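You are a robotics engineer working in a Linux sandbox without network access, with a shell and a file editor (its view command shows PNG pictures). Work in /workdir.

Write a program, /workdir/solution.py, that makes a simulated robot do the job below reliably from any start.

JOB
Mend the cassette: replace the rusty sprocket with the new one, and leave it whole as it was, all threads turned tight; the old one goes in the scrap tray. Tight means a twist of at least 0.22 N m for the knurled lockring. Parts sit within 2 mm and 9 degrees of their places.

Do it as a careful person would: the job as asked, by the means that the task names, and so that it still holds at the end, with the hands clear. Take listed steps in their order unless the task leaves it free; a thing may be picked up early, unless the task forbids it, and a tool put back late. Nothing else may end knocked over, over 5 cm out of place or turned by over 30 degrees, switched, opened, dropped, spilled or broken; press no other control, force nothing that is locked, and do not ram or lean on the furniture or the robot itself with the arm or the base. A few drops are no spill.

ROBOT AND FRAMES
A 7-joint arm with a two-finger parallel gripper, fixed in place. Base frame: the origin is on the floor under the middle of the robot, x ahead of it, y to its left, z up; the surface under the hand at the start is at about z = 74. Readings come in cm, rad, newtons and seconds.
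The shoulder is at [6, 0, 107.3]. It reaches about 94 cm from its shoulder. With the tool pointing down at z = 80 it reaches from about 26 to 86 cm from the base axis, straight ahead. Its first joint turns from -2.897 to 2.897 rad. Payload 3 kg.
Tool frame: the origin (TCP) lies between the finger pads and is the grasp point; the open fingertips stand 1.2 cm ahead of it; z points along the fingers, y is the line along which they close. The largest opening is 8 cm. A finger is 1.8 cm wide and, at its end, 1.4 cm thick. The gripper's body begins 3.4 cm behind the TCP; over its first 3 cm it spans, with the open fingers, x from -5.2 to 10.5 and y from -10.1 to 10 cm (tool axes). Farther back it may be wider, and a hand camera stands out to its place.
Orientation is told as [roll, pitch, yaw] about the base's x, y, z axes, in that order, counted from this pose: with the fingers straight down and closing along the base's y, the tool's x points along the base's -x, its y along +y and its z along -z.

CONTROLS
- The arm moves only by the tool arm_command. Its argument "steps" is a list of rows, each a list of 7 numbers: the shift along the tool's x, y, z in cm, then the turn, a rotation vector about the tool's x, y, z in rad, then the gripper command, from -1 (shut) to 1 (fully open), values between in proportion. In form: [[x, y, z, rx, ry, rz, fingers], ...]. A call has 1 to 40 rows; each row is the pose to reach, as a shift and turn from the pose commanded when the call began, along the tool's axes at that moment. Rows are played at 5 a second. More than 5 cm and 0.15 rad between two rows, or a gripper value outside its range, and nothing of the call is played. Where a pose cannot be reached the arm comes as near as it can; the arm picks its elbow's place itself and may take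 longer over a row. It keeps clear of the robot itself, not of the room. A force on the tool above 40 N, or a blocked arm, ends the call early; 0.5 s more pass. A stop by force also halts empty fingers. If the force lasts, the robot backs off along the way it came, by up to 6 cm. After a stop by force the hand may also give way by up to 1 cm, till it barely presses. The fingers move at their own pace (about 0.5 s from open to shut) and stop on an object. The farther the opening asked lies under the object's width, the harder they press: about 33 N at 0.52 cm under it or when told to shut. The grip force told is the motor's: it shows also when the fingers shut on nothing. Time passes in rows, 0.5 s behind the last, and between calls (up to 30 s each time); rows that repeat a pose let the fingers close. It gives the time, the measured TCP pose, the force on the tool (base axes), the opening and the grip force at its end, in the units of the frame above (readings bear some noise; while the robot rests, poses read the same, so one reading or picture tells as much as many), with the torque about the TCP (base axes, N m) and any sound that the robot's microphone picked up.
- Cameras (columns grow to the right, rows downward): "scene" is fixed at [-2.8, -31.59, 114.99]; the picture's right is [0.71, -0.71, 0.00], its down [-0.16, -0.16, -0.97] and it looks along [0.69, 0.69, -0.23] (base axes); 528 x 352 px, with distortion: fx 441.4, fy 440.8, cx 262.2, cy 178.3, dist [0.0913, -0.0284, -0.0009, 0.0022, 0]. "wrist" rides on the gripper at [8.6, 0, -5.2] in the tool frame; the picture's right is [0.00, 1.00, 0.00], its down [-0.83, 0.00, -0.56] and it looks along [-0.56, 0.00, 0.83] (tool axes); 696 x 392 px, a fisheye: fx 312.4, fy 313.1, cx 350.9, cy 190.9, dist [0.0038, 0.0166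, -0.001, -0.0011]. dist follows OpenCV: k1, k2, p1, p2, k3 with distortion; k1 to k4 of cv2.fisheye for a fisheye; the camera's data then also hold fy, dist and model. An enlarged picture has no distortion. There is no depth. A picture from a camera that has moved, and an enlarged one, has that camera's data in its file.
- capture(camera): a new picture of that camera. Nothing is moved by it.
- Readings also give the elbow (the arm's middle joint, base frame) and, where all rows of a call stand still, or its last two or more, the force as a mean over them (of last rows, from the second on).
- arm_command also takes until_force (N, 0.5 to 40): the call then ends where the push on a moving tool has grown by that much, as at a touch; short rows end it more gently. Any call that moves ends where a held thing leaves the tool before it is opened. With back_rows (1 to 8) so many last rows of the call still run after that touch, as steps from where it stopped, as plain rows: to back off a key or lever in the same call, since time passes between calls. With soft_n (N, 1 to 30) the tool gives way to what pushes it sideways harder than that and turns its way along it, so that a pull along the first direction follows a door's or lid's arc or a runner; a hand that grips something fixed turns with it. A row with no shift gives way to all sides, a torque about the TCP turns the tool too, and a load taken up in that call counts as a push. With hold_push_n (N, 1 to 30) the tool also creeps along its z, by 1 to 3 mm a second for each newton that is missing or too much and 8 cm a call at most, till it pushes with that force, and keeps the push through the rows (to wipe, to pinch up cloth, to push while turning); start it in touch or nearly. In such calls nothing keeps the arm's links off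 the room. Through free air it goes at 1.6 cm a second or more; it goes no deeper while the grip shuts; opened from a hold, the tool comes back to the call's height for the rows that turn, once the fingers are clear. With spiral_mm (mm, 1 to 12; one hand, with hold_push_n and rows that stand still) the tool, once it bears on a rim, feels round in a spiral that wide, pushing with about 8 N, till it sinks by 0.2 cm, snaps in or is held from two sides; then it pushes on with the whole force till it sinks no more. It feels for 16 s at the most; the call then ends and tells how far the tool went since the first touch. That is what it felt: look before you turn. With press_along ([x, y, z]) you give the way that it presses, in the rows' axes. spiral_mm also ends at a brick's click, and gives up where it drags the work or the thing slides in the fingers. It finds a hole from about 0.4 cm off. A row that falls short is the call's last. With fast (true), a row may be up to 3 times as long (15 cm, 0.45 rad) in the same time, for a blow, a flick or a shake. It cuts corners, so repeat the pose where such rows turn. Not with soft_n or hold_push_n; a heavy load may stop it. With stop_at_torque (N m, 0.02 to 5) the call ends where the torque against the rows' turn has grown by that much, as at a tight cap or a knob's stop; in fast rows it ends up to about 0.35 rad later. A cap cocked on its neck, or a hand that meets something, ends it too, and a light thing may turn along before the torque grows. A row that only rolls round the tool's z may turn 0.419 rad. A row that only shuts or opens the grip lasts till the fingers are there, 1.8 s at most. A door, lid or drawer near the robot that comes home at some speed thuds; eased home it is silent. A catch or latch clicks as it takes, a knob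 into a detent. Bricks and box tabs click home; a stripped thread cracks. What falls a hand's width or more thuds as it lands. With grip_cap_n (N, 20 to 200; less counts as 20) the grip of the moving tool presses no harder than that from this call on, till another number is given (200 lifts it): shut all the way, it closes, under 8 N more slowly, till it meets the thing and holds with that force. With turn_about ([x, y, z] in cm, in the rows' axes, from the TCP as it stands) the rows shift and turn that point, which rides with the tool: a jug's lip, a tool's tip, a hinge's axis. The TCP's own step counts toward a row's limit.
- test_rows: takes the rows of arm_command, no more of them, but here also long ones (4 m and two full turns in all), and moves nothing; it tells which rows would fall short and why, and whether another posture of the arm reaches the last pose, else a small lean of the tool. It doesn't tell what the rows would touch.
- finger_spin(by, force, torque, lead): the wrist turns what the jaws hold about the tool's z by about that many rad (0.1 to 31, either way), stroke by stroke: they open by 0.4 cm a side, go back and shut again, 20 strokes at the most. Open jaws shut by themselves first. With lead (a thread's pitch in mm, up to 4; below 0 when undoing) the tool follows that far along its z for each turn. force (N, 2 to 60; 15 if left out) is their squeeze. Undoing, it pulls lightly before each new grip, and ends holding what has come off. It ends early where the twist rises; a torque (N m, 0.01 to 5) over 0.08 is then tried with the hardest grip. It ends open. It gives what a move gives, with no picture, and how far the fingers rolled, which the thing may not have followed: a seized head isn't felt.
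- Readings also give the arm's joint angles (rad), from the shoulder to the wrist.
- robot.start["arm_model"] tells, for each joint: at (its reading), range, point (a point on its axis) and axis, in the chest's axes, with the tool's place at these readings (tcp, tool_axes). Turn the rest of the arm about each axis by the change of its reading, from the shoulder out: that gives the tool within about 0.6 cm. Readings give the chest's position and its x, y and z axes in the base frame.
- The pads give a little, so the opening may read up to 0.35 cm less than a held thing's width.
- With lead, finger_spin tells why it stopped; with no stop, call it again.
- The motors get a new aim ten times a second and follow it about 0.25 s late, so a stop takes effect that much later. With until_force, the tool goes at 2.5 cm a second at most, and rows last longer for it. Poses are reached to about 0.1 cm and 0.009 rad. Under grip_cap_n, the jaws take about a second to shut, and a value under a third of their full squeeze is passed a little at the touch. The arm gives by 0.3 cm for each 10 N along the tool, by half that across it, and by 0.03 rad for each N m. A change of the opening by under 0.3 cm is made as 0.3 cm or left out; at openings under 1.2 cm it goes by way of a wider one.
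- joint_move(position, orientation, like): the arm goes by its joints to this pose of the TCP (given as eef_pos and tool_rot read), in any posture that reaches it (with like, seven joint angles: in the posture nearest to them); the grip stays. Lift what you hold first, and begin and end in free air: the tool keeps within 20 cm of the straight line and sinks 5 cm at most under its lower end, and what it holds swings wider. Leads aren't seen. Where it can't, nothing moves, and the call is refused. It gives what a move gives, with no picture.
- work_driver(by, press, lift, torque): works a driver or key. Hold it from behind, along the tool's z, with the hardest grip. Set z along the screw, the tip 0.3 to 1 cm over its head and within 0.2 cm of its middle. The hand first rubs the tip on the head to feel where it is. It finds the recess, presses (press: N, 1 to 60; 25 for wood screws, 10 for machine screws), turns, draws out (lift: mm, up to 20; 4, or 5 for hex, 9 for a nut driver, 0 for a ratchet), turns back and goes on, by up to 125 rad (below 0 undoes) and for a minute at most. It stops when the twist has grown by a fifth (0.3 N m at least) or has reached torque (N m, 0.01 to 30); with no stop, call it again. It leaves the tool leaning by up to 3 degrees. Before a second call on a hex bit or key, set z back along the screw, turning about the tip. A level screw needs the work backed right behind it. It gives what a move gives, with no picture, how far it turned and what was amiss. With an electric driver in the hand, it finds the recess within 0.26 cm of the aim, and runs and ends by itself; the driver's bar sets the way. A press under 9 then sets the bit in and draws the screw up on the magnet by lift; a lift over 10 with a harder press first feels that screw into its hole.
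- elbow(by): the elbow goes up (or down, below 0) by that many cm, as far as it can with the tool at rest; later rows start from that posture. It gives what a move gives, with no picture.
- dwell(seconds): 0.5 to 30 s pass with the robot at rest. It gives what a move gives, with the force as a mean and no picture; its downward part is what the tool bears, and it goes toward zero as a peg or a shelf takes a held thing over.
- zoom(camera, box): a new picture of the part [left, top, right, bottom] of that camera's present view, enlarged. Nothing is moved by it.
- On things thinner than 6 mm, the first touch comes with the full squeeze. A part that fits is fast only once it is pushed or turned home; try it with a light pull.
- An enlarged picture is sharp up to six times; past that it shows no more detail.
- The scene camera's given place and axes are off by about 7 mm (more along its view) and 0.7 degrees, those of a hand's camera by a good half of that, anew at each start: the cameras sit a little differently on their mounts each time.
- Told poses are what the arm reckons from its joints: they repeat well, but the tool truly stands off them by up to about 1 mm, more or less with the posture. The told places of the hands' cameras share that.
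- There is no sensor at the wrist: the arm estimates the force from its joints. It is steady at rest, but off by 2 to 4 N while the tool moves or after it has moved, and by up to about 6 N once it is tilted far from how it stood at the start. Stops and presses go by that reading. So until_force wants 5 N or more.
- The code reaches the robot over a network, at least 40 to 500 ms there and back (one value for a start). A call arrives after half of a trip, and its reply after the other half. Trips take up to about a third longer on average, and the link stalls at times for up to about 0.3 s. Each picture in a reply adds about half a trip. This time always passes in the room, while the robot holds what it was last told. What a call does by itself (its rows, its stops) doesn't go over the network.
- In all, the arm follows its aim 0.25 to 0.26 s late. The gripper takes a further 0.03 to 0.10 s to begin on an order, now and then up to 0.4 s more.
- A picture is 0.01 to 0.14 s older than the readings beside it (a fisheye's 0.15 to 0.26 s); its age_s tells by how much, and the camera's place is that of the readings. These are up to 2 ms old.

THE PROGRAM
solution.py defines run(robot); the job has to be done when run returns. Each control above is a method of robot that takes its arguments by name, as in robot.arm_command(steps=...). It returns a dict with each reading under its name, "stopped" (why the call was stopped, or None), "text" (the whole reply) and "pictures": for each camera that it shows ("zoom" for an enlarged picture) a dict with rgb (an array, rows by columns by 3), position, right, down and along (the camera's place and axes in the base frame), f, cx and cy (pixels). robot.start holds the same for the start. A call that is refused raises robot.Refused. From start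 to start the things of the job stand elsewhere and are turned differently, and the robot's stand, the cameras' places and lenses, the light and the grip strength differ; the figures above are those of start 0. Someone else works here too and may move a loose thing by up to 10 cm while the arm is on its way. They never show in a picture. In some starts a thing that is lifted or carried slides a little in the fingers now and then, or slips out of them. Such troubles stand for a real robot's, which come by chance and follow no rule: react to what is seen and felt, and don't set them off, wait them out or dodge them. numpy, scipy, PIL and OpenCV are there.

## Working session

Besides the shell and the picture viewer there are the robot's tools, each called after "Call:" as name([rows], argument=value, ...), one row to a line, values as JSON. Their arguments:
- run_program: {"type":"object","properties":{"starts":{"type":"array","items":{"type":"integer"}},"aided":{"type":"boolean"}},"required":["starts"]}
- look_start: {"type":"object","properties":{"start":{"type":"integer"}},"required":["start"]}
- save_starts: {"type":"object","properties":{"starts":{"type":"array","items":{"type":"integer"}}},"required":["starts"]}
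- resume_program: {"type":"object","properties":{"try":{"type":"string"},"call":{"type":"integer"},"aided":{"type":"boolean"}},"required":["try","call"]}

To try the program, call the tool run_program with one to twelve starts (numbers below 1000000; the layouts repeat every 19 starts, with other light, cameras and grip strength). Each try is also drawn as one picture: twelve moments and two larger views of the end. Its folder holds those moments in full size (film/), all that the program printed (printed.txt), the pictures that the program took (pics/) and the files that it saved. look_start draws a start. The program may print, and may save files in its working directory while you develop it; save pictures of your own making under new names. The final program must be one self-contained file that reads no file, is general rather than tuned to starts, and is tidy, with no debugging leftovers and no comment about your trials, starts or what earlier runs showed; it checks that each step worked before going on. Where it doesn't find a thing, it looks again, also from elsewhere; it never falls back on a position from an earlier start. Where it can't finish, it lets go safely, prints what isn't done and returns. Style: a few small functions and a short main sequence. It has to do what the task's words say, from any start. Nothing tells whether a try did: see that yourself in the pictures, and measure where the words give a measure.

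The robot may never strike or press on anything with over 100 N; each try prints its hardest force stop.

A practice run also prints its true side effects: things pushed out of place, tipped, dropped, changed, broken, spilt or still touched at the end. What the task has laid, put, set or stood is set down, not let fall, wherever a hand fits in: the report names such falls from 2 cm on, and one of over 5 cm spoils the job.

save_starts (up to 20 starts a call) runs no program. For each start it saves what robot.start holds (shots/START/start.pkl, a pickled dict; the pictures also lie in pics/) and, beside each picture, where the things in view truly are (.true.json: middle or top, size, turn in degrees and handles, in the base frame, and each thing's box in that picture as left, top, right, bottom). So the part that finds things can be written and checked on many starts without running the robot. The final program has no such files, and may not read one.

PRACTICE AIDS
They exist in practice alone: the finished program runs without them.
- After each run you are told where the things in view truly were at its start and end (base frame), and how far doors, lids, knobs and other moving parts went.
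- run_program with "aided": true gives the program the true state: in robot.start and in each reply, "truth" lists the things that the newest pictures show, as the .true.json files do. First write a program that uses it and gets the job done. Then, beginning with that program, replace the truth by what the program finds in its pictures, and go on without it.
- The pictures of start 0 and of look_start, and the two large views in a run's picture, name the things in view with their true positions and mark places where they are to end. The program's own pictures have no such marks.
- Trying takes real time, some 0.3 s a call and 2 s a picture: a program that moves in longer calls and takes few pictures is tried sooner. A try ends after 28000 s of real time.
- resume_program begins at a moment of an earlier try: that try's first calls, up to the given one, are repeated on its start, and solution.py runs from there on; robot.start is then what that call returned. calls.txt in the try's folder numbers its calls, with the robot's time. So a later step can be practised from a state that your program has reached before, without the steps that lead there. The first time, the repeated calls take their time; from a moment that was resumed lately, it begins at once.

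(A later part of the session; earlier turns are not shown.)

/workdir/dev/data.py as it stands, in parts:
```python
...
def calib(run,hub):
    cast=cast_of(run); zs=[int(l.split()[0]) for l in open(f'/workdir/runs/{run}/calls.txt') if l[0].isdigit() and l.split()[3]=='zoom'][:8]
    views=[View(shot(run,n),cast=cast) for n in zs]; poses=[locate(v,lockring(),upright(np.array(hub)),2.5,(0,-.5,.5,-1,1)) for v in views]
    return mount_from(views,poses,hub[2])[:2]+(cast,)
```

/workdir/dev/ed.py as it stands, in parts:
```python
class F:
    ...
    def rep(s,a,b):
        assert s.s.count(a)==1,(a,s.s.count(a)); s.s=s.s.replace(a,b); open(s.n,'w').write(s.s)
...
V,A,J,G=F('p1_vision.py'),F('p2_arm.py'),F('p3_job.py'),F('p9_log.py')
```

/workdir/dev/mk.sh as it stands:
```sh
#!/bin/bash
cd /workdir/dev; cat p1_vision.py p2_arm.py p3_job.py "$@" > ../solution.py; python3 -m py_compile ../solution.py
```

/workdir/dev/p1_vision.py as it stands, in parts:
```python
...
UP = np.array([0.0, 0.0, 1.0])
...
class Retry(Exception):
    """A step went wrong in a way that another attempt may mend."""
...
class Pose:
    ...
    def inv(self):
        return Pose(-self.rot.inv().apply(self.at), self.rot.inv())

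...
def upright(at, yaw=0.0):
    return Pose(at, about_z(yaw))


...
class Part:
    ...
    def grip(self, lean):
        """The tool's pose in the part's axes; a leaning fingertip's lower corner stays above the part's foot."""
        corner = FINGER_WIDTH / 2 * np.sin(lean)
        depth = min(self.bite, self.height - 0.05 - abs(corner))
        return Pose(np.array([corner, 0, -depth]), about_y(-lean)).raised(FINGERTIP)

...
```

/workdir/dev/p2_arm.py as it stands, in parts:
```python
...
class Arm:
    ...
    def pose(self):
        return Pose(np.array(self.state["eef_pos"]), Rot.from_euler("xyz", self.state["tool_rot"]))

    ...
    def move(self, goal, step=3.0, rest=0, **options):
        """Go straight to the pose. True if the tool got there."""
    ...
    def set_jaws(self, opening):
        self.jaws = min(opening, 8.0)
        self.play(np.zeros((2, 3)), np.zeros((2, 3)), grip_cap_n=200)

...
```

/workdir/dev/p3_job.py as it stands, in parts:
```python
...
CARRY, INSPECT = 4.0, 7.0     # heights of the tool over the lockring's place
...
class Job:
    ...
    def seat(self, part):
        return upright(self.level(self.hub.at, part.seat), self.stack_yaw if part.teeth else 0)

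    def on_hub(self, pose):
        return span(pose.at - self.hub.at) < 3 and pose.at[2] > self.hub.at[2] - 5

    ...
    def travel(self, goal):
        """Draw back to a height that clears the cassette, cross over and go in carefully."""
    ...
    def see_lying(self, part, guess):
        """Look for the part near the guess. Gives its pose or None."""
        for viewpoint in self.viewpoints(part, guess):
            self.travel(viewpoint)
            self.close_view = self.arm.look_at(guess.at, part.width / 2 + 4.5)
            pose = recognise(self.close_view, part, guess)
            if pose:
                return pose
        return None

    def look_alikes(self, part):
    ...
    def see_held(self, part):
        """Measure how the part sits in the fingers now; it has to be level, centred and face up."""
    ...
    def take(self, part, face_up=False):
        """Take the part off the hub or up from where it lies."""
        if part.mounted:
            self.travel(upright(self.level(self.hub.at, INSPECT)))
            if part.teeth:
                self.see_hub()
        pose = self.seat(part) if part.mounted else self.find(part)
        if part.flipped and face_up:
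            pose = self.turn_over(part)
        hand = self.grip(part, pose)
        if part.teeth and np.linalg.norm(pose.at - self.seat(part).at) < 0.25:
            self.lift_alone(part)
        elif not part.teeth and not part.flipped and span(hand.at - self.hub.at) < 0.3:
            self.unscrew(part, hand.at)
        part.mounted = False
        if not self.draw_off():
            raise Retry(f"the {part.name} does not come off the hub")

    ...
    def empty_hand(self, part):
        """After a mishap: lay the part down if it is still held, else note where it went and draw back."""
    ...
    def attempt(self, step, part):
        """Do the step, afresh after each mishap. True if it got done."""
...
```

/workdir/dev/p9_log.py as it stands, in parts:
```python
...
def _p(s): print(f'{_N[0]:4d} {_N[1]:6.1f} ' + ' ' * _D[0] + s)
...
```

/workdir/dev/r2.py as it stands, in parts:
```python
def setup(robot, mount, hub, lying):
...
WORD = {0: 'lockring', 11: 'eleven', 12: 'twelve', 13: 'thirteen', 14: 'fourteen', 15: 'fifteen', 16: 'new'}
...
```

```bash
cd /workdir/dev; cat p1_vision.py
```

```text
"""Replace the rusty sprocket of a cassette. Lengths are in cm, angles in rad."""
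from dataclasses import dataclass, replace
from itertools import product

import cv2
import numpy as np
from scipy.ndimage import binary_closing, binary_fill_holes, binary_opening, gaussian_filter1d
from scipy.optimize import least_squares
from scipy.spatial.transform import Rotation as Rot

UP = np.array([0.0, 0.0, 1.0])
FLAT = np.array([1.0, 1.0, 0.0])
TURN = 2 * np.pi

# The robot
FINGERS_DOWN = Rot.from_rotvec([0, np.pi, 0])
FINGERTIP, FINGER_WIDTH = 1.2, 1.8
SHOULDER = np.array([6.0, 0.0, 107.3])
REACH, ARM_LENGTH, HAND_LENGTH, WRIST_OFFSET = 77.5, 71.5, 20.7, 8.8
TABLE_Z = 74.0
HAND_BOX = [-10.5, -10.1, 3.4], [5.2, 10.1, np.inf]
HAND_CORNERS = np.array([[-10.4, 0, 4], *product((-3.3, 3.3), (-10.1, 10.1), [3.4])])

# The work; heights count from the top of the tight lockring
RIM, NUT, VICE, RAILS, MAT, TABLE = -0.7, -0.5, -14.75, -15.55, -16.35, -17.75
SPACING, PLATE, RING_BORE, SPROCKET_BORE, COLLAR_RADIUS = 0.475, 0.2, 1.17, 1.645, 1.93
THREAD_PITCH_MM = 1.1
TRAY_FLOOR, TRAY_HEIGHT = 0.4, 2.8
HALF_SPLINE = TURN / 18

# Colours as hue and its spread in degrees, and the least saturation
RED, RED_OR_RUST, YELLOW, GREEN, BLUE = (0, 14, 0.5), (8, 20, 0.4), (48, 14, 0.45), (157, 38, 0.15), (224, 25, 0.3)


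class Retry(Exception):
    """A step went wrong in a way that another attempt may mend."""


def wrap(angle, period=TURN):
    return (angle + period / 2) % period - period / 2


def about_y(angle):
    return Rot.from_rotvec([0, angle, 0])


def about_z(angle):
    return Rot.from_rotvec(UP * angle)


def span(vector):
    return np.linalg.norm(np.asarray(vector)[..., :2], axis=-1)


@dataclass
class Pose:
    at: np.ndarray
    rot: Rot
    score: float = 0.0

    @property
    def yaw(self):
        return self.rot.as_euler("xyz")[2]

    @property
    def axis(self):
        return self.rot.apply(UP)

    @property
    def tilt(self):
        return np.arccos(np.clip(self.axis[2], -1, 1))

    @property
    def slope(self):
        """Of the y axis, along which the fingers close."""
        return abs(self.rot.apply([0, 1, 0])[2])

    def __add__(self, shift):
        return Pose(self.at + shift, self.rot)

    def __mul__(self, other):
        return Pose(self.apply(other.at), self.rot * other.rot)

    def inv(self):
        return Pose(-self.rot.inv().apply(self.at), self.rot.inv())

    def apply(self, points):
        return self.at + points @ self.rot.as_matrix().T

    def raised(self, distance):
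        return self + self.axis * distance

    def turned(self, angle):
        return Pose(self.at, self.rot * about_z(angle))


def upright(at, yaw=0.0):
    return Pose(at, about_z(yaw))


def ranked(poses):
    return sorted(poses, key=lambda pose: -pose.score)


# ---------------------------------------------------------------- outlines

@dataclass
class Outline:
    """Edge points and their normals, in the axes of a part's top face."""
    points: np.ndarray
    normals: np.ndarray
    walls: np.ndarray    # depth of a wall that looks like the top face, so that its foot makes the edge

    def __add__(self, other):
        return Outline(np.r_[self.points, other.points], np.r_[self.normals, other.normals],
                       np.r_[self.walls, other.walls])

    def __getitem__(self, kept):
        return Outline(self.points[kept], self.normals[kept], self.walls[kept])


def polar_outline(repeats, phases, radii, z=0.0, step=0.07, wall=0.0):
    """A closed curve of mirrored lobes, given by its radii over half a lobe (phases 0 to 0.5)."""
    a = np.linspace(0, TURN, 4000)
    curve = np.interp(abs(wrap(a * repeats / TURN, 1)), phases, radii) * np.exp(1j * a)
    length = np.r_[0, np.cumsum(abs(np.diff(curve)))]
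    s = np.arange(step / 2, length[-1] - 0.02, step)
    p = np.interp(s, length, curve)
    n = -1j * (np.interp(s + 0.02, length, curve) - np.interp(s - 0.02, length, curve))
    return Outline(np.c_[p.real, p.imag, 0 * s + z], np.c_[n.real, n.imag, 0 * s] / abs(n)[:, None], 0 * s + wall)


def circle(radius, z=0.0, wall=0.0):
    return polar_outline(1, [0, 0.5], [radius, radius], z, wall=wall)


HALF_LOBE = np.linspace(0, 0.5, 11)
TOOTH = np.array([.17, .17, .14, .07, -.075, -.222, -.293, -.338, -.367, -.385, -.39])
WORN_TOOTH = np.array([.165, .15, .06, -.08, -.215, -.28, -.328, -.355, -.375, -.385, -.39])
SPLINE = np.array([.11, .11, 0, 0])
FREEHUB = circle(1.495, RIM) + polar_outline(6, HALF_LOBE, 0.747 / np.cos((0.5 - HALF_LOBE) * TURN / 6), NUT)
HUB_SHAPE = np.vstack([circle(radius, z).points[::8] for radius, z in
                       ((1, 0.2), (4.5, -4.2), (3, -6), (2, -8), (3, -10.5), (3.5, -12.5))])


@dataclass(eq=False)
class Part:
    name: str
    teeth: int
    reddish: bool
    edge: Outline
    hole: Outline
    width: float
    thickness: float           # of its rim
    collar: float              # how far its spacer or thread stands out under the rim
    seat: float                # height of its top face when it is in place
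    bite: float                # how far the fingertips reach down its rim
    pose: Pose = None          # where it was last seen, left or lost
    mounted: bool = True
    flipped: bool = False

    @property
    def height(self):
        """From what it lies on to the top of its rim."""
        return self.thickness + self.collar * (not self.flipped)

    @property
    def rim(self):
        """A collar that points up hides the roots of the teeth."""
        return self.edge[span(self.edge.points) > COLLAR_RADIUS + 0.2] if self.flipped and self.teeth else self.edge

    @property
    def bore(self):
        return replace(self.hole, points=self.hole.points + UP * self.collar * self.flipped)

    @property
    def outline(self):
        """The edges that look the same from tooth to tooth."""
        return self.rim if self.teeth else self.rim + self.bore

    @property
    def silhouette(self):
        return replace(self.outline, walls=np.maximum(self.outline.walls, PLATE))

    def grip(self, lean):
        """The tool's pose in the part's axes; a leaning fingertip's lower corner stays above the part's foot."""
        corner = FINGER_WIDTH / 2 * np.sin(lean)
        depth = min(self.bite, self.height - 0.05 - abs(corner))
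        return Pose(np.array([corner, 0, -depth]), about_y(-lean)).raised(FINGERTIP)

    def wall_grips(self):
        """The tool's poses with one finger in a sprocket's bore."""
        middle = (self.width / 2 + SPROCKET_BORE - 0.2) / 2
        return [self.grip(0) + [0, side * middle, 0] for side in (1, -1) if self.teeth]


def sprocket(teeth, name=None, rusty=False):
    pitch_radius = 0.635 / np.sin(np.pi / teeth)
    rim = polar_outline(teeth, HALF_LOBE, pitch_radius + (WORN_TOOTH if rusty else TOOTH), wall=PLATE * rusty)
    splines = polar_outline(9, [0, 0.31, 0.335, 0.5], SPROCKET_BORE + SPLINE, step=0.04, wall=SPACING * rusty)
    return Part(name or f"{teeth}-tooth sprocket", teeth, rusty, rim, splines, width=2 * pitch_radius + 0.18,
                thickness=PLATE, collar=SPACING - PLATE, seat=RIM - SPACING * (teeth - 11), bite=0.37)


def lockring():
    return Part("lockring", 0, True, circle(1.99, z=-0.07, wall=0.56), circle(RING_BORE), width=4.0,
                thickness=0.7, collar=0.45, seat=0.0, bite=0.55)


# ---------------------------------------------------------------- seeing

SEEN = 0.56       # the least score of a part that is really there
CERTAIN = 0.65    # a score that ends the search


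class View:
    """A picture, with corrections of its camera's told place (shift and turn) and of its colour cast."""

    def __init__(self, picture, mount=np.zeros(6), cast=1):
        self.cam, self.mount = picture, mount
        self.rgb = (picture["rgb"] / cast).astype(np.float32)
        self.axes = np.array([picture["right"], picture["down"], picture["along"]])

    def project(self, points):
        cam = self.cam
        p = ((points - cam["position"]) @ self.axes.T - self.mount[:3]) @ Rot.from_rotvec(self.mount[3:]).as_matrix()
        r = span(p) + 1e-9
        if cam.get("model") == "fisheye":
            t = np.arctan2(r, p[..., 2])
            t = t * np.polyval([*cam["dist"][::-1], 1], np.minimum(t * t, 2))
        else:
            t = r / np.maximum(p[..., 2], 1e-3)
        return p[..., :2] * (t / r)[..., None] * [cam["f"], cam.get("fy", cam["f"])] + [cam["cx"], cam["cy"]]

    def onto(self, plane, points):
        """Where the lines of sight through the points meet the plane of this pose."""
        rays = points - self.cam["position"]
        return points + rays * ((plane.at - points) @ plane.axis / (rays @ plane.axis))[..., None]

    def colours(self, points, border=cv2.BORDER_REPLICATE):
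        uv = self.project(points).astype(np.float32)
        return cv2.remap(self.rgb, uv, None, cv2.INTER_LINEAR, borderMode=border)

    def place(self, outline, pose):
        points, normals = pose.apply(outline.points), pose.rot.apply(outline.normals)
        facing = np.sum(normals * (self.cam["position"] - points), axis=1) > 0
        return points - np.outer(facing * outline.walls, pose.axis), normals

    def edges(self, outline, pose, reach):
        """The sharpest edge within reach of each outline point: pixels, cm per pixel across it, strength."""
        points, normals = self.place(outline, pose)
        offsets, step = np.linspace(-1.4 * reach, 1.4 * reach, 41, retstep=True)
        shades = np.sqrt(self.colours(points[:, None] + offsets[:, None] * normals[:, None]))
        slope = np.linalg.norm(gaussian_filter1d(shades, max(1, 0.01 / step), axis=1, order=1), axis=2) / step
        best = np.argmax(slope * np.exp(-0.5 * (offsets / reach) ** 2), axis=1)
        uv = self.project(points)
        across = (self.project(points + 0.01 * np.cross(pose.axis, normals)) - uv)[:, ::-1] * [1, -1]
        across *= 0.01 / np.sum(across * (self.project(points + 0.01 * normals) - uv), axis=1, keepdims=True)
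        strength = slope[np.arange(len(best)), best]
        return self.project(points + offsets[best, None] * normals), across, strength / np.hypot(strength, 10)

    def misfit(self, outline, pose, edges):
        return np.sum((self.project(self.place(outline, pose)[0]) - edges[0]) * edges[1], axis=1)


def grid(centre, half, step):
    ticks = np.arange(-round(half / step), round(half / step) + 1) * step
    x, y = np.meshgrid(ticks, ticks)
    return centre + np.dstack([x, y, 0 * x])


def colour_cast(picture):
    """The tint of a picture that shows mostly grey things."""
    pixels = picture["rgb"][picture["rgb"].min(axis=2) > 40].astype(float)
    return np.median(pixels / pixels.mean(axis=1, keepdims=True), axis=0)


def coloured(view, points, colour):
    hue, spread, saturation = colour
    hsv = cv2.cvtColor(cv2.blur(view.colours(points, cv2.BORDER_CONSTANT), (2, 2)) / 255, cv2.COLOR_RGB2HSV)
    return (abs(wrap(hsv[..., 0] - hue, 360)) < spread) & (hsv[..., 1] > saturation) & (hsv[..., 2] > 0.1)


def match(view, outline, teeth, around, radius, step=0.07, known=()):
    """Slide and turn the outline in the plane of the pose `around` to where edges agree with it best.
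    Edges round the known places don't count."""
    size, depth = span(outline.points).max(), UP * outline.points[0, 2]
    plane = around.apply(grid(depth, radius + size, step))
    shades = cv2.GaussianBlur(np.sqrt(view.colours(plane)), (0, 0), 0.8)
    slope = cv2.Sobel(shades, -1, 1, 0, scale=1 / 8) + 1j * cv2.Sobel(shades, -1, 0, 1, scale=1 / 8)
    field = (slope ** 2).sum(2) / ((abs(slope) ** 2).sum(2) + 0.05)
    for point in known:
        field *= span(plane - view.onto(around, point)) > 3.4
    field = np.dstack([field.real, field.imag]).astype(np.float32)
    k, best = int(np.ceil(size / step)), Pose(around.at, around.rot, -1)
    places = plane[k:-k, k:-k] - depth
    for yaw in np.arange(-5, 5) * TURN / teeth / 10 if teeth else [0]:
        cells = np.rint(about_z(yaw).apply(outline.points) / step).astype(int) + k
        twice = 2 * (np.arctan2(outline.normals[:, 1], outline.normals[:, 0]) + yaw)
        stamp = np.zeros((2 * k + 1, 2 * k + 1, 2), np.float32)
        np.add.at(stamp, (cells[:, 1], cells[:, 0]), np.c_[np.cos(twice), np.sin(twice)] / len(twice))
        _, score, _, (col, row) = cv2.minMaxLoc(cv2.matchTemplate(field, stamp, cv2.TM_CCORR))
        if score > best.score:
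            best = Pose(places[row, col], around.rot * about_z(yaw), score)
    return best


def near_side_match(view, part, pose):
    """How well the teeth on the camera's side, which nothing on top hides, agree with just this pose."""
    near = span(pose.apply(part.rim.points) - view.cam["position"]) < span(pose.at - view.cam["position"]) - 1.5
    return match(view, part.rim[near], 0, pose, 0.1, 0.035).score


def refine(view, outline, pose, reaches=(0.2, 0.14, 0.1, 0.06, 0.04), free=(1, 1, 1, 1, 1, 1)):
    """Fit the pose (x, y, z and turns about them, as far as free) to the edges; its weaker sectors give the score."""
    def moved(q):
        return Pose(pose.at + (q * free)[:3], Rot.from_rotvec((q * free)[3:]) * pose.rot)

    for reach in reaches:
        edges = view.edges(outline, pose, reach)
        fit = least_squares(lambda q: np.r_[view.misfit(outline, moved(q), edges) * edges[2], 0.05 * q],
                            np.zeros(6), loss="cauchy", f_scale=reach / 4, max_nfev=8)
        pose = moved(fit.x)
    sectors = [sector.mean() for sector in np.array_split(agreement(view, outline, pose), 8)]
    return replace(pose, score=np.mean(sorted(sectors)[:5]))


def agreement(view, outline, pose):
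    """How well each point of the outline lies on a sharp edge, from 0 to 1."""
    edges = view.edges(outline, pose, 0.08)
    return edges[2] * np.exp(-(view.misfit(outline, pose, edges) / 0.035) ** 4)


def likeness(view, part, pose):
    return agreement(view, part.rim + part.bore, pose).mean()


def locate(view, part, guess, radius, heights=(-0.3, 0, 0.3), tilts=(0,)):
    """The part's pose near the guess; the splines tell which tooth is which."""
    best, free = replace(guess, score=0), (1, 1, 1, 1, 1, part.teeth > 0)
    for tilt in tilts:
        ways = np.linspace(0, TURN, int(1 + 20 * tilt), endpoint=False)
        planes = [guess * Pose(UP * height, about_z(way) * about_y(tilt) * about_z(-way))
                  for way, height in product(ways, heights)]
        for start in ranked(match(view, part.outline, part.teeth, plane, radius) for plane in planes)[:3]:
            best = ranked([best, refine(view, part.outline, start, free=free)])[0]
        start = refine(view, part.silhouette, best, free=free)
        best = ranked([best, refine(view, part.outline, start, (0.06, 0.04), free)])[0]
        if best.score > CERTAIN:
            break
    best.score *= (coloured(view, best.apply(circle(1.85).points)[None], RED_OR_RUST).mean() > 0.3) == part.reddish
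    if not part.teeth:
        return best
    keyed = max((best.turned(k * TURN / part.teeth) for k in range(part.teeth)),
                key=lambda p: agreement(view, part.bore, p).mean() + 0.1 * np.exp(-abs(wrap(p.yaw - guess.yaw))))
    return replace(refine(view, part.rim + part.bore, keyed, (0.08, 0.05, 0.04)), score=best.score)


def search(view, part, guess):
    """Locate the part from a rough guess; a doubtful fit gets a finer second pass."""
    rough = locate(view, part, guess, 3, np.linspace(-2, 2, 9), (0, 0.27, 0.54))
    if rough.score > CERTAIN:
        return rough
    return ranked([rough, locate(view, part, rough, 1.2, np.linspace(-0.6, 0.6, 5), (0.15, 0.3))])[0]


def recognise(view, part, guess):
    """The part's pose near the guess, noting which face is up; None if it isn't there."""
    fits, best = [], replace(guess, score=0)
    for look in (replace(part, flipped=False), replace(part, flipped=True)):
        best = locate(view, look, best, 0.8) if best.score > CERTAIN else search(view, look, guess)
        fits.append((look, best))
    look, pose = max(fits, key=lambda fit: likeness(view, *fit))
    if pose.score < SEEN:
        return None
    part.flipped = look.flipped
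    return pose


def mount_from(views, poses, top):
    """The hand camera's correction, and the lockring's middle, from several views of its bore."""
    bore = circle(RING_BORE)
    edges = [view.edges(bore, pose, 0.05) for view, pose in zip(views, poses)]

    def misfits(q):
        centre = np.r_[q[6:], top]
        return np.concatenate([View(v.cam, q[:6]).misfit(bore, Pose(centre, about_z(p.yaw)), e) * e[2]
                               for v, p, e in zip(views, poses, edges)] + [0.1 * q[:3], 8 * q[3:6]])

    fit = least_squares(misfits, np.r_[np.zeros(6), poses[0].at[:2]])
    fit = least_squares(misfits, fit.x, loss="cauchy", f_scale=0.03)
    return fit.x[:6], np.r_[fit.x[6:], top], np.median(abs(fit.fun))


def blobs(mask, points, least_area, step):
    """The mask's patches, largest first, as (middle, (long side, short side), direction of the long side)."""
    found = []
    for contour in cv2.findContours(mask.astype(np.uint8), cv2.RETR_EXTERNAL, cv2.CHAIN_APPROX_NONE)[0]:
        (col, row), sides, degrees = cv2.minAreaRect(contour)
        if cv2.contourArea(contour) * step ** 2 >= least_area:
            direction = np.radians(degrees + 90 * (sides[1] > sides[0]))
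            found.append((points[0, 0] + [col * step, row * step, 0], np.sort(sides)[::-1] * step, direction))
    return sorted(found, key=lambda blob: -blob[1].prod())


def spot_lockring(view):
    """A red patch at the lockring's height that stands over the blue vice, or None."""
    points = grid(np.array([50, 0, TABLE_Z - TABLE]), 80, 0.2)
    blue = points[coloured(view, points + UP * VICE, BLUE)]
    for middle, sides, _ in blobs(coloured(view, points, RED), points, 5, 0.2):
        if sides[0] < 10 and np.sum(span(blue - middle) < 8) * 0.2 ** 2 > 20:
            return middle
    return None


def spot_tray(view, hub):
    """The middle of the yellow tray and the direction of its long side, or None."""
    points = grid(hub + UP * MAT, 50, 0.1)
    foot, brim = (binary_fill_holes(binary_closing(coloured(view, points + UP * height, YELLOW), iterations=3))
                  for height in (0, TRAY_HEIGHT))
    yellow = binary_opening(foot & brim, iterations=7)
    for middle, sides, direction in blobs(yellow, points, 40, 0.1):
        return Pose(middle, about_z(direction), float(np.allclose(sides, [12, 9], atol=1)))
    return None


def clearance(hand, hub):
    """The least gap between the hand's body, on its way in along its axis, and the hub or the mat."""
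    points = hand.inv().apply(hub + HUB_SHAPE)
    gap = np.linalg.norm(points - np.clip(points, *HAND_BOX), axis=1).min()
    return min(gap, hand.apply(HAND_CORNERS)[:, 2].min() - hub[2] - MAT)


def finger_clutter(view, part, pose, hand):
    """The share of the ground under the open fingers that is not bare mat; their roots need room from the tray."""
    beside = part.width / 2 - abs((hand.inv() * pose).at[1]) + np.linspace(0.3, 3.1, 15)
    x, y = np.meshgrid(np.linspace(-2, 2, 21), np.r_[-beside[::-1], beside])
    points = hand.apply(np.dstack([x, y, 0 * x - FINGERTIP]))
    radii = span(pose.inv().apply(view.onto(pose, points)))
    tips = (abs(x) < 1.3) & (abs(y) < beside[0] + 2.1)
    blocked = np.where(tips, ~coloured(view, points, GREEN), coloured(view, points, YELLOW))
    return np.mean(blocked[(radii > part.width / 2 + 0.15) | (radii < RING_BORE)])


def spot_free_mat(view, part, yaw, hub):
    """The places in reach where the part and the opening fingers have bare green mat under them."""
    points, nearby = grid(hub + UP * MAT, 45, 0.2), grid(np.zeros(3), 6, 0.2) @ about_z(yaw).as_matrix()
    green = cv2.medianBlur(coloured(view, points, GREEN).astype(np.uint8), 3)
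    fingers = (abs(nearby[..., 0]) < 1.5) & (abs(nearby[..., 1]) < part.width / 2 + 2.6)
    free = cv2.erode(green, (fingers | (span(nearby) < part.width / 2 + 0.9)).astype(np.uint8)) > 0
    return points[free & (span(points - SHOULDER) < REACH - 0.5)]


def spot_bare_table(view, near):
    """The place near the point that lies farthest from any edge, if the hand has room there; else None."""
    points = grid(near, 25, 0.2)
    shades = cv2.GaussianBlur(np.sqrt(view.colours(points, cv2.BORDER_CONSTANT)), (0, 0), 1)
    smooth = cv2.morphologyEx(shades, cv2.MORPH_GRADIENT, np.ones((5, 5))).max(axis=2) < 1.5
    bare = (smooth & (shades.max(axis=2) > 3) & ~coloured(view, points, GREEN)).astype(np.uint8)
    room = 0.2 * cv2.distanceTransform(bare, cv2.DIST_L2, 5) * (span(points - near) < 12)
    return points.reshape(-1, 3)[room.argmax()] if room.max() > 8 else None
```

```bash
cd /workdir/dev; cat p2_arm.py; cat r8.py
```

```text
# ---------------------------------------------------------------- moving

def heading(pose):
    """The tool's yaw, counted so that the wrist's stop lies where the count wraps round."""
    return wrap(pose.yaw - np.pi / 2) + np.pi / 2


def within_reach(point):
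    out = (point - SHOULDER) * FLAT
    return point - out * max(0, 1 - (REACH - 1) / span(out))


def reachable(pose):
    shoulder = pose.raised(HAND_LENGTH).inv().apply(SHOULDER)
    return np.hypot(span(shoulder) - WRIST_OFFSET, shoulder[2]) < ARM_LENGTH


class Arm:
    """Moves the tool to poses in the base frame (upright means fingers down) and takes the pictures."""

    def __init__(self, robot):
        self.robot, self.state = robot, robot.start
        self.jaws = 8.0
        self.mount = np.zeros(6)
        self.cast = colour_cast(robot.start["pictures"]["wrist"])
        self.last_look = robot.start["pictures"]["wrist"], self.pose

    @property
    def pose(self):
        return Pose(np.array(self.state["eef_pos"]), Rot.from_euler("xyz", self.state["tool_rot"]))

    def can_turn_to(self, pose):
        low, high = self.robot.start["arm_model"]["range"][6]
        return low + 0.2 < self.state["joint angles"][6] + heading(self.pose) - heading(pose) < high - 0.2

    def holds(self, width):
        return self.jaws == 0 and -0.55 < self.state["opening"] - width < 0.15

    def play(self, shifts, turns, **options):
        """Play rows of shifts and turns given in base axes. True if something stopped them."""
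        into_tool = (self.pose.rot * FINGERS_DOWN).inv()
        rows = np.c_[into_tool.apply(shifts), into_tool.apply(turns), np.full(len(shifts), self.jaws / 4 - 1)]
        self.state = self.robot.arm_command(steps=rows.tolist(), **options)
        return self.state["stopped"] is not None

    def move(self, goal, step=3.0, rest=0, **options):
        """Go straight to the pose. True if the tool got there."""
        here = self.pose
        shift, turn = goal.at - here.at, (goal.rot * here.rot.inv()).as_rotvec()
        if abs(heading(goal) - heading(here)) > 3:
            halfway = upright(here.at + shift / 2, (heading(goal) + heading(here)) / 2)
            return self.move(halfway, step, **options) and self.move(goal, step, rest, **options)
        count = int(min(max(np.linalg.norm(shift) / step, np.linalg.norm(turn) / 0.14) + 1, 40 - rest))
        share = np.minimum(np.arange(1, count + rest + 1) / count, 1)[:, None]
        stopped = self.play(share * shift, share * turn, **options)
        return not stopped and np.linalg.norm(goal.at - self.pose.at) < 1

    def settle(self, goal, within):
        """Take out the last millimetres of error, unless something holds the tool off."""
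        for _ in range(4):
            if within < abs(goal.at - self.pose.at).max() and np.linalg.norm(self.state["wrist_force"]) < 6:
                self.move(goal)

    def lower(self, goal, force=6, step=0.1):
        """Go down gently. True if the tool met something on the way."""
        return not self.move(goal, step, until_force=force)

    def wiggle(self, radius, twist):
        """Circle and twist a little under a light push."""
        t = np.linspace(0, 1, 17)[1:, None]
        swell = np.minimum(1, 4 * np.minimum(t, 1 - t))
        self.play(radius * swell * np.c_[np.cos(2 * TURN * t), np.sin(2 * TURN * t), 0 * t],
                  twist * swell * np.sin(3 * TURN * t) * UP, hold_push_n=5)

    def drag(self, shift):
        """Move sideways with a light grip, pressing down."""
        down = (self.pose.rot * FINGERS_DOWN).inv().apply(-UP)
        self.play(np.linspace(shift / 10, shift, 10), np.zeros((10, 3)),
                  hold_push_n=8, press_along=down.tolist(), grip_cap_n=20)

    def set_jaws(self, opening):
        self.jaws = min(opening, 8.0)
        self.play(np.zeros((2, 3)), np.zeros((2, 3)), grip_cap_n=200)

    def spin(self, by, **options):
        """Screw down, or below 0 undo, what lies between the fingers. Gives why that stopped."""
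        self.state = self.robot.finger_spin(by=by, lead=float(np.copysign(THREAD_PITCH_MM, by)), force=40, **options)
        self.jaws = 0 if self.state["gripper_force"] > 5 else self.state["opening"]
        return self.state["stopped"] or ""

    def look(self):
        self.last_look = self.robot.capture(camera="wrist")["pictures"]["wrist"], self.pose
        return View(self.last_look[0], self.mount, self.cast)

    def look_at(self, point, half):
        """An enlarged picture of everything within `half` of the point."""
        picture, then = self.last_look
        uv = View(picture, self.mount).project((then * self.pose.inv()).apply(point + circle(half).points))
        size = np.array(picture["rgb"].shape[1::-1])
        low = np.clip(uv.min(0) - 5, 0, size - 40)
        box = [int(v) for v in (*low, *np.clip(uv.max(0) + 5, low + 40, size))]
        return View(self.robot.zoom(camera="wrist", box=box)["pictures"]["zoom"], self.mount, self.cast)


DROPS=[(1,(0,0,5)),(1,(0.6,0,4)),(1,(-0.3,0.3,6)),(0,(0,0,4)),(0,(0.5,0,5)),(0,(0,0.6,4)),(0,(0,0,6)),(0,(-0.3,-0.3,3))]
```

```bash
cd /workdir/dev; cat r2.py; cat r7.py; cat ed.py; tail -40 ../runs/036_start2001/calls.txt | cut -c1-110
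```

```text
def setup(robot, mount, hub, lying):
    robot.start = {**robot.start, **robot.dwell(seconds=0.5), **robot.capture(camera="wrist"), "arm_model": {"range": [[-3.64774, 2.07694]] * 7}}
    ring, stack = lockring(), [sprocket(teeth) for teeth in range(11, 16)]
    rusty, new = sprocket(16, "rusty sprocket", True), sprocket(16, "new sprocket")
    new.mounted = False
    job = Job(robot, [ring, *stack, rusty, new])
    job.arm.mount = np.array(mount); job.hub = upright(np.array(hub)); job.stack_yaw = -1.566
    for p, xy in zip(job.parts, lying):
        p.pose = upright(np.array([*xy, hub[2] + MAT + p.height]), -1.745 * (p.teeth > 0)); p.mounted = False
    return job


WORD = {0: 'lockring', 11: 'eleven', 12: 'twelve', 13: 'thirteen', 14: 'fourteen', 15: 'fifteen', 16: 'new'}
def truth(robot, job, part):
    t = [t for t in robot.capture(camera='scene')['truth'] if WORD[part.teeth] in t['name']]
    return t and ((np.array(t[0]['centre']) - job.hub.at).round(1).tolist(), t[0]['tilt'])


def drop(robot, job, part, at, vel, height=CARRY):
    at, vel = job.hub.at + [*at, height], np.array([*vel, 0.0])
    job.travel(upright(at - 3 * vel, 0.17))
    into = (job.arm.pose.rot * FINGERS_DOWN).inv()
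    rows = [[*into.apply(vel * min(i, 4)), 0, 0, 0, -1 if i < 2 else 1] for i in range(1, 7)]
    job.arm.state = robot.arm_command(steps=rows); job.arm.set_jaws(0)
    t = truth(robot, job, part)
    job.empty_hand(part); n = _N[0]
    ok = job.attempt(job.take, part)
    if ok:
        try: job.travel(upright(job.hub.at + STATIONS[0]))
        except Retry as e: ok = False; print(e)
    print('DROP', part.teeth, (at - job.hub.at).round(1).tolist(), vel[:2].tolist(), '->', t, ok, _N[0] - n, 'then', truth(robot, job, part))
    return ok

MOUNT=[0.04562, -0.11278, -0.10914, 0.00128, -0.00432, -0.00169]
HUB=[64.659, 31.395, 91.75]
LYING=[(51.4,18.0),(51.8,25.0),(51.9,32.5),(52.0,40.5),(52.5,48.9)]
ATTEMPTS = 4
def truth(robot, job, part):
    t = [t for t in robot.capture(camera='scene').get('truth', []) if WORD[part.teeth] in t['name'] and 'centre' in t]
    return t and ((np.array(t[0]['centre']) - job.hub.at).round(1).tolist(), t[0]['tilt'])

def run(robot):
    job = setup(robot, MOUNT, HUB, LYING)
    p15, rusty, new = job.parts[5:]
    new.mounted, rusty.mounted, p15.mounted = True, False, False
    rusty.pose = upright(np.array([57.8, 7.4, 76.3])); new.pose = job.seat(new)
    p15.pose = upright(job.level(job.hub.at, p15.seat / 2), -1.566)
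    def get(part):
        job.take(part, True); job.travel(upright(job.hub.at + UP * INSPECT, job.arm.pose.yaw)); job.see_held(part)
    def recover(part):
        t = truth(robot, job, part); n = _N[0]; t0 = _time.time()
        ok = job.attempt(get, part)
        _p(f'RES {part.teeth} {t} {ok} calls {n}-{_N[0]} {_time.time() - t0:.0f}s then {truth(robot, job, part)}')
        return ok
    last = p15
    if not recover(p15): return
    for i, at in DROPS:
        part = job.parts[i]
        if part is not last:
            if job.holds(last): job.attempt(lambda p: job.holds(p) and job.park(p), last)
            if not recover(part): return
        last = part
        job.arm.move(upright(job.hub.at + at, 0.17), rest=2)
        job.arm.set_jaws(8); job.arm.set_jaws(0); job.empty_hand(part)
        if not recover(part): return
class F:
    def __init__(s,n): s.n='/workdir/dev/'+n; s.s=open(s.n).read()
    def rep(s,a,b):
        assert s.s.count(a)==1,(a,s.s.count(a)); s.s=s.s.replace(a,b); open(s.n,'w').write(s.s)
    def cut(s,a,b,t):
        i=s.s.index(a); j=s.s.index(b,i) if b else len(s.s); s.s=s.s[:i]+t+s.s[j:]; open(s.n,'w').write(s.s)
V,A,J,G=F('p1_vision.py'),F('p2_arm.py'),F('p3_job.py'),F('p9_log.py')
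281 712.8 s zoom
282 713.6 s zoom
283 717.4 s arm_command
284 717.7 s zoom
285 722.3 s arm_command
286 723.7 s arm_command
287 725.0 s arm_command
288 726.5 s arm_command
289 729.9 s arm_command
290 731.6 s arm_command
291 733.9 s arm_command
292 740.1 s arm_command
293 740.5 s zoom
294 743.2 s arm_command
295 744.6 s arm_command
296 752.9 s arm_command
297 753.3 s zoom
298 755.5 s arm_command
299 757.0 s arm_command
300 759.3 s arm_command
301 762.0 s arm_command
302 762.3 s zoom
303 763.1 s zoom
304 766.3 s arm_command
305 766.7 s zoom
306 771.3 s arm_command
307 773.4 s arm_command
308 838.2 s finger_spin
309 863.0 s finger_spin
310 864.3 s arm_command
311 865.8 s arm_command
312 869.5 s arm_command
313 870.9 s arm_command
314 874.2 s arm_command
315 874.5 s capture
316 877.1 s arm_command
317 877.5 s zoom
318 879.9 s arm_command
319 881.6 s arm_command
320 882.9 s arm_command
```

```bash
cd /workdir/dev; python3 - <<'E'
from ed import *
if 'def in_seat' not in J.s:
    J.rep('''    def on_hub(self, pose):''','''    def in_seat(self, part, pose):
        return part.teeth > 0 and np.linalg.norm(pose.at - self.seat(part).at) < 0.25

    def on_hub(self, pose):''')
    J.rep('''        if part.teeth and np.linalg.norm(pose.at - self.seat(part).at) < 0.25:
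            self.lift_alone''','''        if self.in_seat(part, pose):
            self.lift_alone''')
    J.rep('''            if pose:
                part.pose = pose
                return pose
        raise Retry(f"the {part.name} is not in sight")''','''            if pose:
                part.pose, part.flipped = pose, part.flipped and not self.in_seat(part, pose)
                return pose
        raise Retry(f"the {part.name} is not in sight")''')
E
grep -n in_seat p3_job.py; cat data.py | head -50; ls ../runs/036_start2001; ls ../runs/036_start2001/pics | head -30
```

```text
29:    def in_seat(self, part, pose):
171:                part.pose, part.flipped = pose, part.flipped and not self.in_seat(part, pose)
262:        if self.in_seat(part, pose):
exec(open('/workdir/dev/off.py').read())
from multiprocessing import Pool
def pz(l):
    m=re.search(r'<(\[.*?\]) y(\S+) t(\S+) s([-\d.]+)',l); return upright(np.array(eval(m[1])),np.radians(float(m[2]))),float(m[4])
def mk(c): return lockring() if c=='loc' else sprocket(16,c,c=='rus') if c in('rus','new') else sprocket(int(c[:2]))
def cast_of(run):
    f=glob.glob(f'/workdir/runs/{run}/pics/000_wrist.png')
    return colour_cast({'rgb':cv2.imread(f[0])[...,::-1]}) if f else 1
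def looks(run):
    m=mount(run)[0]; seen=set(); cast=cast_of(run); cur=None
    for l in open(f'/workdir/runs/{run}/log.txt'):
        mm=re.match(r'\s*\d+\s+[\d.]+ (lay_aside|scrap|slide_on|screw_on|measure_hub|read_splines) (\S\S\S)',l)
        if mm: cur=mm[2] if mm[1]!='measure_hub' else None
        if 'locate ->' in l and cur:
            n=int(l.split()[0]); p,s=pz(l)
            if n in seen: continue
            seen.add(n); yield n,cur,p,s,(lambda n=n: View(shot(run,n),m,cast))
def calib(run,hub):
    cast=cast_of(run); zs=[int(l.split()[0]) for l in open(f'/workdir/runs/{run}/calls.txt') if l[0].isdigit() and l.split()[3]=='zoom'][:8]
    views=[View(shot(run,n),cast=cast) for n in zs]; poses=[locate(v,lockring(),upright(np.array(hub)),2.5,(0,-.5,.5,-1,1)) for v in views]
    return mount_from(views,poses,hub[2])[:2]+(cast,)
calls.txt
film
film.png
pics
printed.txt
solution.py
000_scene.json
000_scene.png
000_wrist.json
000_wrist.png
002_wrist.json
002_wrist.png
005_zoom.json
005_zoom.png
007_zoom.json
007_zoom.png
010_zoom.json
010_zoom.png
012_zoom.json
012_zoom.png
015_zoom.json
015_zoom.png
017_zoom.json
017_zoom.png
020_zoom.json
020_zoom.png
022_zoom.json
022_zoom.png
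043_wrist.json
043_wrist.png
045_wrist.json
045_wrist.png
054_zoom.json
054_zoom.png
056_zoom.json
056_zoom.png
```

```bash
cd /workdir/dev; cat off.py | head -20; python3 - <<'E'
import json,glob
for f in glob.glob('/workdir/shots/6/**/*.true.json',recursive=True):
    d=json.load(open(f))
    d=d if isinstance(d,list) else d.get('things',d)
    for t in d:
        if 'lock' in t['name']: print(f,t)
E
```

```text
exec(open('/workdir/dev/tools.py').read()); exec(open('/workdir/dev/p2_arm.py').read()); exec(open('/workdir/dev/p3_job.py').read())
M5=np.array([-0.0363, -0.26738, 0.15611, -0.00334, 0.00168, -0.0025]); H5=np.array([64.538, 31.428, 91.75])
class FR:
    start=pickle.load(open('/workdir/shots/5/start.pkl','rb'))
def fake(hub=H5,m=M5):
    ring, stack = lockring(), [sprocket(teeth) for teeth in range(11, 16)]
    rusty, new = sprocket(16, "rusty sprocket", True), sprocket(16, "new sprocket")
    job=Job(FR,[ring,*stack,rusty,new]); job.hub=upright(hub); job.stack_yaw=-1.566; job.arm.mount=m
    return job
def put(job,at,yaw=0):
    j=list(FR.start['joint angles']); j[6]=np.arctan2(at[1],at[0]-6)-yaw
    job.arm.state={**FR.start,'eef_pos':list(at),'tool_rot':[0,0,yaw],'joint angles':j}
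/workdir/shots/6/pics/000_wrist.true.json {'name': 'knurled lockring', 'centre': [64.6, 31.4, 91.2], 'size': [4.0, 4.0, 1.2], 'yaw': -90.0, 'tilt': 0, 'foot_top_z': [90.6, 91.7], 'box': [640, 233, 660, 256]}
/workdir/shots/6/pics/000_scene.true.json {'name': 'knurled lockring', 'centre': [64.6, 31.4, 91.2], 'size': [4.0, 4.0, 1.2], 'yaw': -90.0, 'tilt': 0, 'foot_top_z': [90.6, 91.7], 'box': [198, 226, 222, 238]}
```

```bash
cd /workdir/dev; python3 - <<'E'
exec(open('/workdir/dev/data.py').read())
m,h,c=calib('036_start2001',[64.6,31.4,91.75]); print(m.round(5).tolist(),h.round(3).tolist(),c)
open('/workdir/dev/r9.py','w').write(f'''
MOUNT={m.round(5).tolist()}
HUB={h.round(3).tolist()}
CAST={c.round(4).tolist()}
ATTEMPTS = 5
DROPS=[(0,0,3),(0.5,0,5),(0,0.6,4),(0,0,7),(-0.8,-0.3,3),(-1.2,0.5,6),(0.2,0.1,1.7),(-2,0,6)]
'''+'''
def truth(robot, job, part):
    t = [t for t in robot.capture(camera='scene').get('truth', []) if WORD[part.teeth] in t['name'] and 'centre' in t]
    return t and ((np.array(t[0]['centre']) - job.hub.at).round(1).tolist(), t[0]['tilt'])

def run(robot):
    job = setup(robot, MOUNT, HUB, [])
    job.arm.cast = np.array(CAST)
    ring, rusty, new = job.parts[0], *job.parts[6:]
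    new.mounted, rusty.mounted, ring.mounted = True, False, False
    rusty.pose = upright(np.array([57.8, 7.4, 76.3]))
    job.arm.jaws = 0; job.grasp = ring.grip(0).inv()
    def get(part):
        job.take(part, True); job.travel(upright(job.hub.at + UP * INSPECT, job.arm.pose.yaw)); job.see_held(part)
    for at in DROPS:
        job.arm.move(upright(job.hub.at + at, 0.17), rest=2)
        job.arm.set_jaws(8); job.arm.set_jaws(0); job.empty_hand(ring)
        t = truth(robot, job, ring); n = _N[0]; t0 = _time.time()
        ok = job.attempt(get, ring)
        _p(f'RES {at} {t} {ok} calls {n}-{_N[0]} {_time.time() - t0:.0f}s then {truth(robot, job, ring)}')
        if not ok: return
''')
E
./mk.sh r2.py r9.py p9_log.py; tail -30 p9_log.py
```

```text
[0.01087, 0.10637, 0.51554, -0.00074, -0.00335, -0.00378] [64.686, 31.395, 91.75] [1.00496278 1.02352941 0.9771987 ]
def locate(view, part, *a):
    r = _l(view, part, *a); _p(f'locate -> {_f(r)} {part.name[:3]} {"flipped" * part.flipped} like {likeness(view, part, r):.2f}')
    return r
_k = likeness
def likeness(view, part, pose):
    import sys
    r = _k(view, part, pose)
    if sys._getframe(1).f_code.co_name == 'confirm': _p(f'confirm {r:.2f} {_f(pose)}')
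    return r
class _Rob:
    def __init__(s, r): s.r = r; s.start = r.start; s.Refused = r.Refused; s.seen = {}
    def __getattr__(s, n):
        def call(**k):
            o = getattr(s.r, n)(**k); _N[0] += 1; _N[1] = o.get('time_s', _N[1])
            if 'eef_pos' in o and n not in ('capture', 'zoom'):
                extra = [l.split('; the commanded')[0] for l in o['text'].split('\n') if not l.startswith(('chest', 'elbow', 'joint', 'time', 'eef', 'tool_rot', 'wrist', 'torque', 'opening', 'gripper', 'mean'))]
                _p(f"   . {n if n != 'arm_command' else len(k['steps'])} {({a: b for a, b in k.items() if a not in ('steps', 'grip_cap_n', 'press_along')}) or ''} {o['eef_pos']} {o['tool_rot']} F{o['wrist_force']} Tz{o['torque'][2]} op{o['opening']} g{o['gripper_force']} {' | '.join(extra)}")
            for t in o.get('truth', []) if n in ('capture', 'zoom') else []:
                key = (t.get('centre'), t.get('yaw'), t.get('tilt')); old = s.seen.get(t['name'])
                if 'centre' in t and 'board' not in t['name'] and (old is None or abs(np.subtract(key[0], old[0])).max() > .15 or abs((key[1] or 0) - (old[1] or 0)) > 1.5 or abs((key[2] or 0) - (old[2] or 0)) > 1.5): s.seen[t['name']] = key; _p(f"   # {t['name']} {key}")
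            return o
        return call
_run = run
def run(robot):
    import sys, traceback
    out, sys.stdout = sys.stdout, open('log.txt', 'w', buffering=1)
    try: _run(_Rob(robot))
    except BaseException: traceback.print_exc(file=sys.stdout); print('CRASH', traceback.format_exc()[-300:], file=out)
    finally: sys.stdout.close(); sys.stdout = out
    print(''.join(l[:150].rstrip() + '\n' for l in open('log.txt') if not l[:4].strip().isdigit())[:500], _N)
```

Call:
resume_program(try="036_start2001", call=303, aided=true)

```text
start 2001: the program ran to its end; ended at 2017 s after 249 calls; force stops 0; side effects: lockring is still touched; picture: runs/045_start2001/film.png
truly, at the start (base frame, cm): new sprocket middle [70.6, 14.4, 76.4], turned -90.0 degrees; fifteen tooth sprocket middle [64.6, 31.4, 88.9], turned -90.0 degrees; fourteen tooth sprocket middle [64.6, 31.4, 89.4], turned -90.0 degrees; thirteen tooth sprocket middle [64.6, 31.4, 89.8], turned -90.0 degrees; twelve tooth sprocket middle [64.6, 31.4, 90.3], turned -90.0 degrees; eleven tooth sprocket middle [64.6, 31.4, 90.8], turned -90.0 degrees; knurled lockring middle [64.6, 31.4, 91.2], turned -90.0 degrees; rusty sprocket middle [64.6, 31.4, 88.4], turned -90.0 degrees; scrap tray top [57.6, 7.4, 75.8], turned 90.0 degrees
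truly, at the end (base frame, cm): new sprocket middle [64.6, 31.4, 88.4], turned -89.0 degrees; fifteen tooth sprocket middle [64.6, 31.4, 88.9], turned -89.0 degrees; fourteen tooth sprocket middle [64.6, 31.4, 89.4], turned -89.0 degrees; thirteen tooth sprocket middle [64.6, 31.4, 89.9], turned -89.0 degrees; twelve tooth sprocket middle [64.6, 31.4, 90.3], turned -89.0 degrees; eleven tooth sprocket middle [64.6, 31.4, 90.8], turned -89.0 degrees; knurled lockring middle [64.5, 31.4, 97.5], turned 55.0 degrees; rusty sprocket middle [57.7, 7.4, 76.0], turned -100.0 degrees; scrap tray top [57.6, 7.4, 75.8], turned 90.0 degrees; rear hub in its axle vice middle [64.6, 31.4, 83.7], turned -89.0 degrees; cassette work board middle [64.6, 31.4, 75.1], turned -90.0 degrees; cassette leaflet middle [92.5, 29.5, 87.3], turned -92.0 degrees; scrap tray middle [57.6, 7.4, 76.8], turned -90.0 degrees
 [249, 2015.3]
```

```bash
cd /workdir; grep -E 'RES|!!' runs/045_start2001/log.txt | cut -c1-170; cp dev/old5/solution_036.py solution.py
```

```text
  20  872.5 RES (0, 0, 3) ([-0.1, 0.0, -0.2], 0) True calls 8-19 230s then ([-0.1, 0.0, 5.7], 0)
  47 1158.0 RES (0.5, 0, 5) ([-0.1, 0.0, -0.2], 0) True calls 27-46 565s then ([0.0, 0.2, 5.8], 0)
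  68 1362.5 RES (0, 0.6, 4) ([-0.1, 0.0, -0.2], 0) True calls 54-67 376s then ([-0.1, 0.1, 5.5], 0)
  88 1556.5 RES (0, 0, 7) ([-0.1, 0.0, -0.2], 0) True calls 74-87 382s then ([-0.1, -0.1, 5.5], 0)
 107 1588.8 RES (-0.8, -0.3, 3) ([-1.1, -0.4, 0.3], 21) True calls 95-106 24s then ([-0.1, 0.1, 5.8], 4)
 170 1774.2 RES (-1.2, 0.5, 6) ([-21.8, -13.4, -17.2], 180) True calls 113-169 180s then ([-0.2, 0.1, 5.7], 0)
 186 1835.7 RES (0.2, 0.1, 1.7) ([-0.1, 0.0, -0.2], 0) True calls 176-185 135s then ([-0.1, 0.1, 5.7], 2)
 249 2015.3 RES (-2, 0, 6) ([-12.3, -3.9, -15.8], 180) True calls 193-248 186s then ([-0.2, 0.0, 5.8], 0)
```

```bash
cd /workdir/dev; ./mk.sh; cd ..; awk 'length>120' solution.py | wc -l; python3 -m pyflakes solution.py 2>&1 | head; python3 - <<'E'
import re,ast
s=open('/workdir/solution.py').read(); t=ast.parse(s)
names=set()
for n in ast.walk(t):
    if isinstance(n,(ast.FunctionDef,ast.ClassDef)): names.add(n.name)
for n in t.body:
    if isinstance(n,ast.Assign):
        for x in ast.walk(n.targets[0]):
            if isinstance(x,ast.Name): names.add(x.id)
print([n for n in names if len(re.findall(r'\b'+n+r'\b',s))<2])
print([19*k+l for k,l in zip((2711,3333,3907,4519,5021,6067,7129,8191,9257,11003,13001,17011),(1,3,4,7,10,13,16,17,0,10,5,12))])
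E
mkdir -p dev/old6; cp solution.py dev/old6/solution_046.py; cp dev/p[123]_*.py dev/old6/; wc -l solution.py
```

```text
0
python3.13: No module named pyflakes
['__mul__', 'run', '__getitem__']
[51510, 63330, 74237, 85868, 95409, 115286, 135467, 155646, 175883, 209067, 247024, 323221]
1038 solution.py
```

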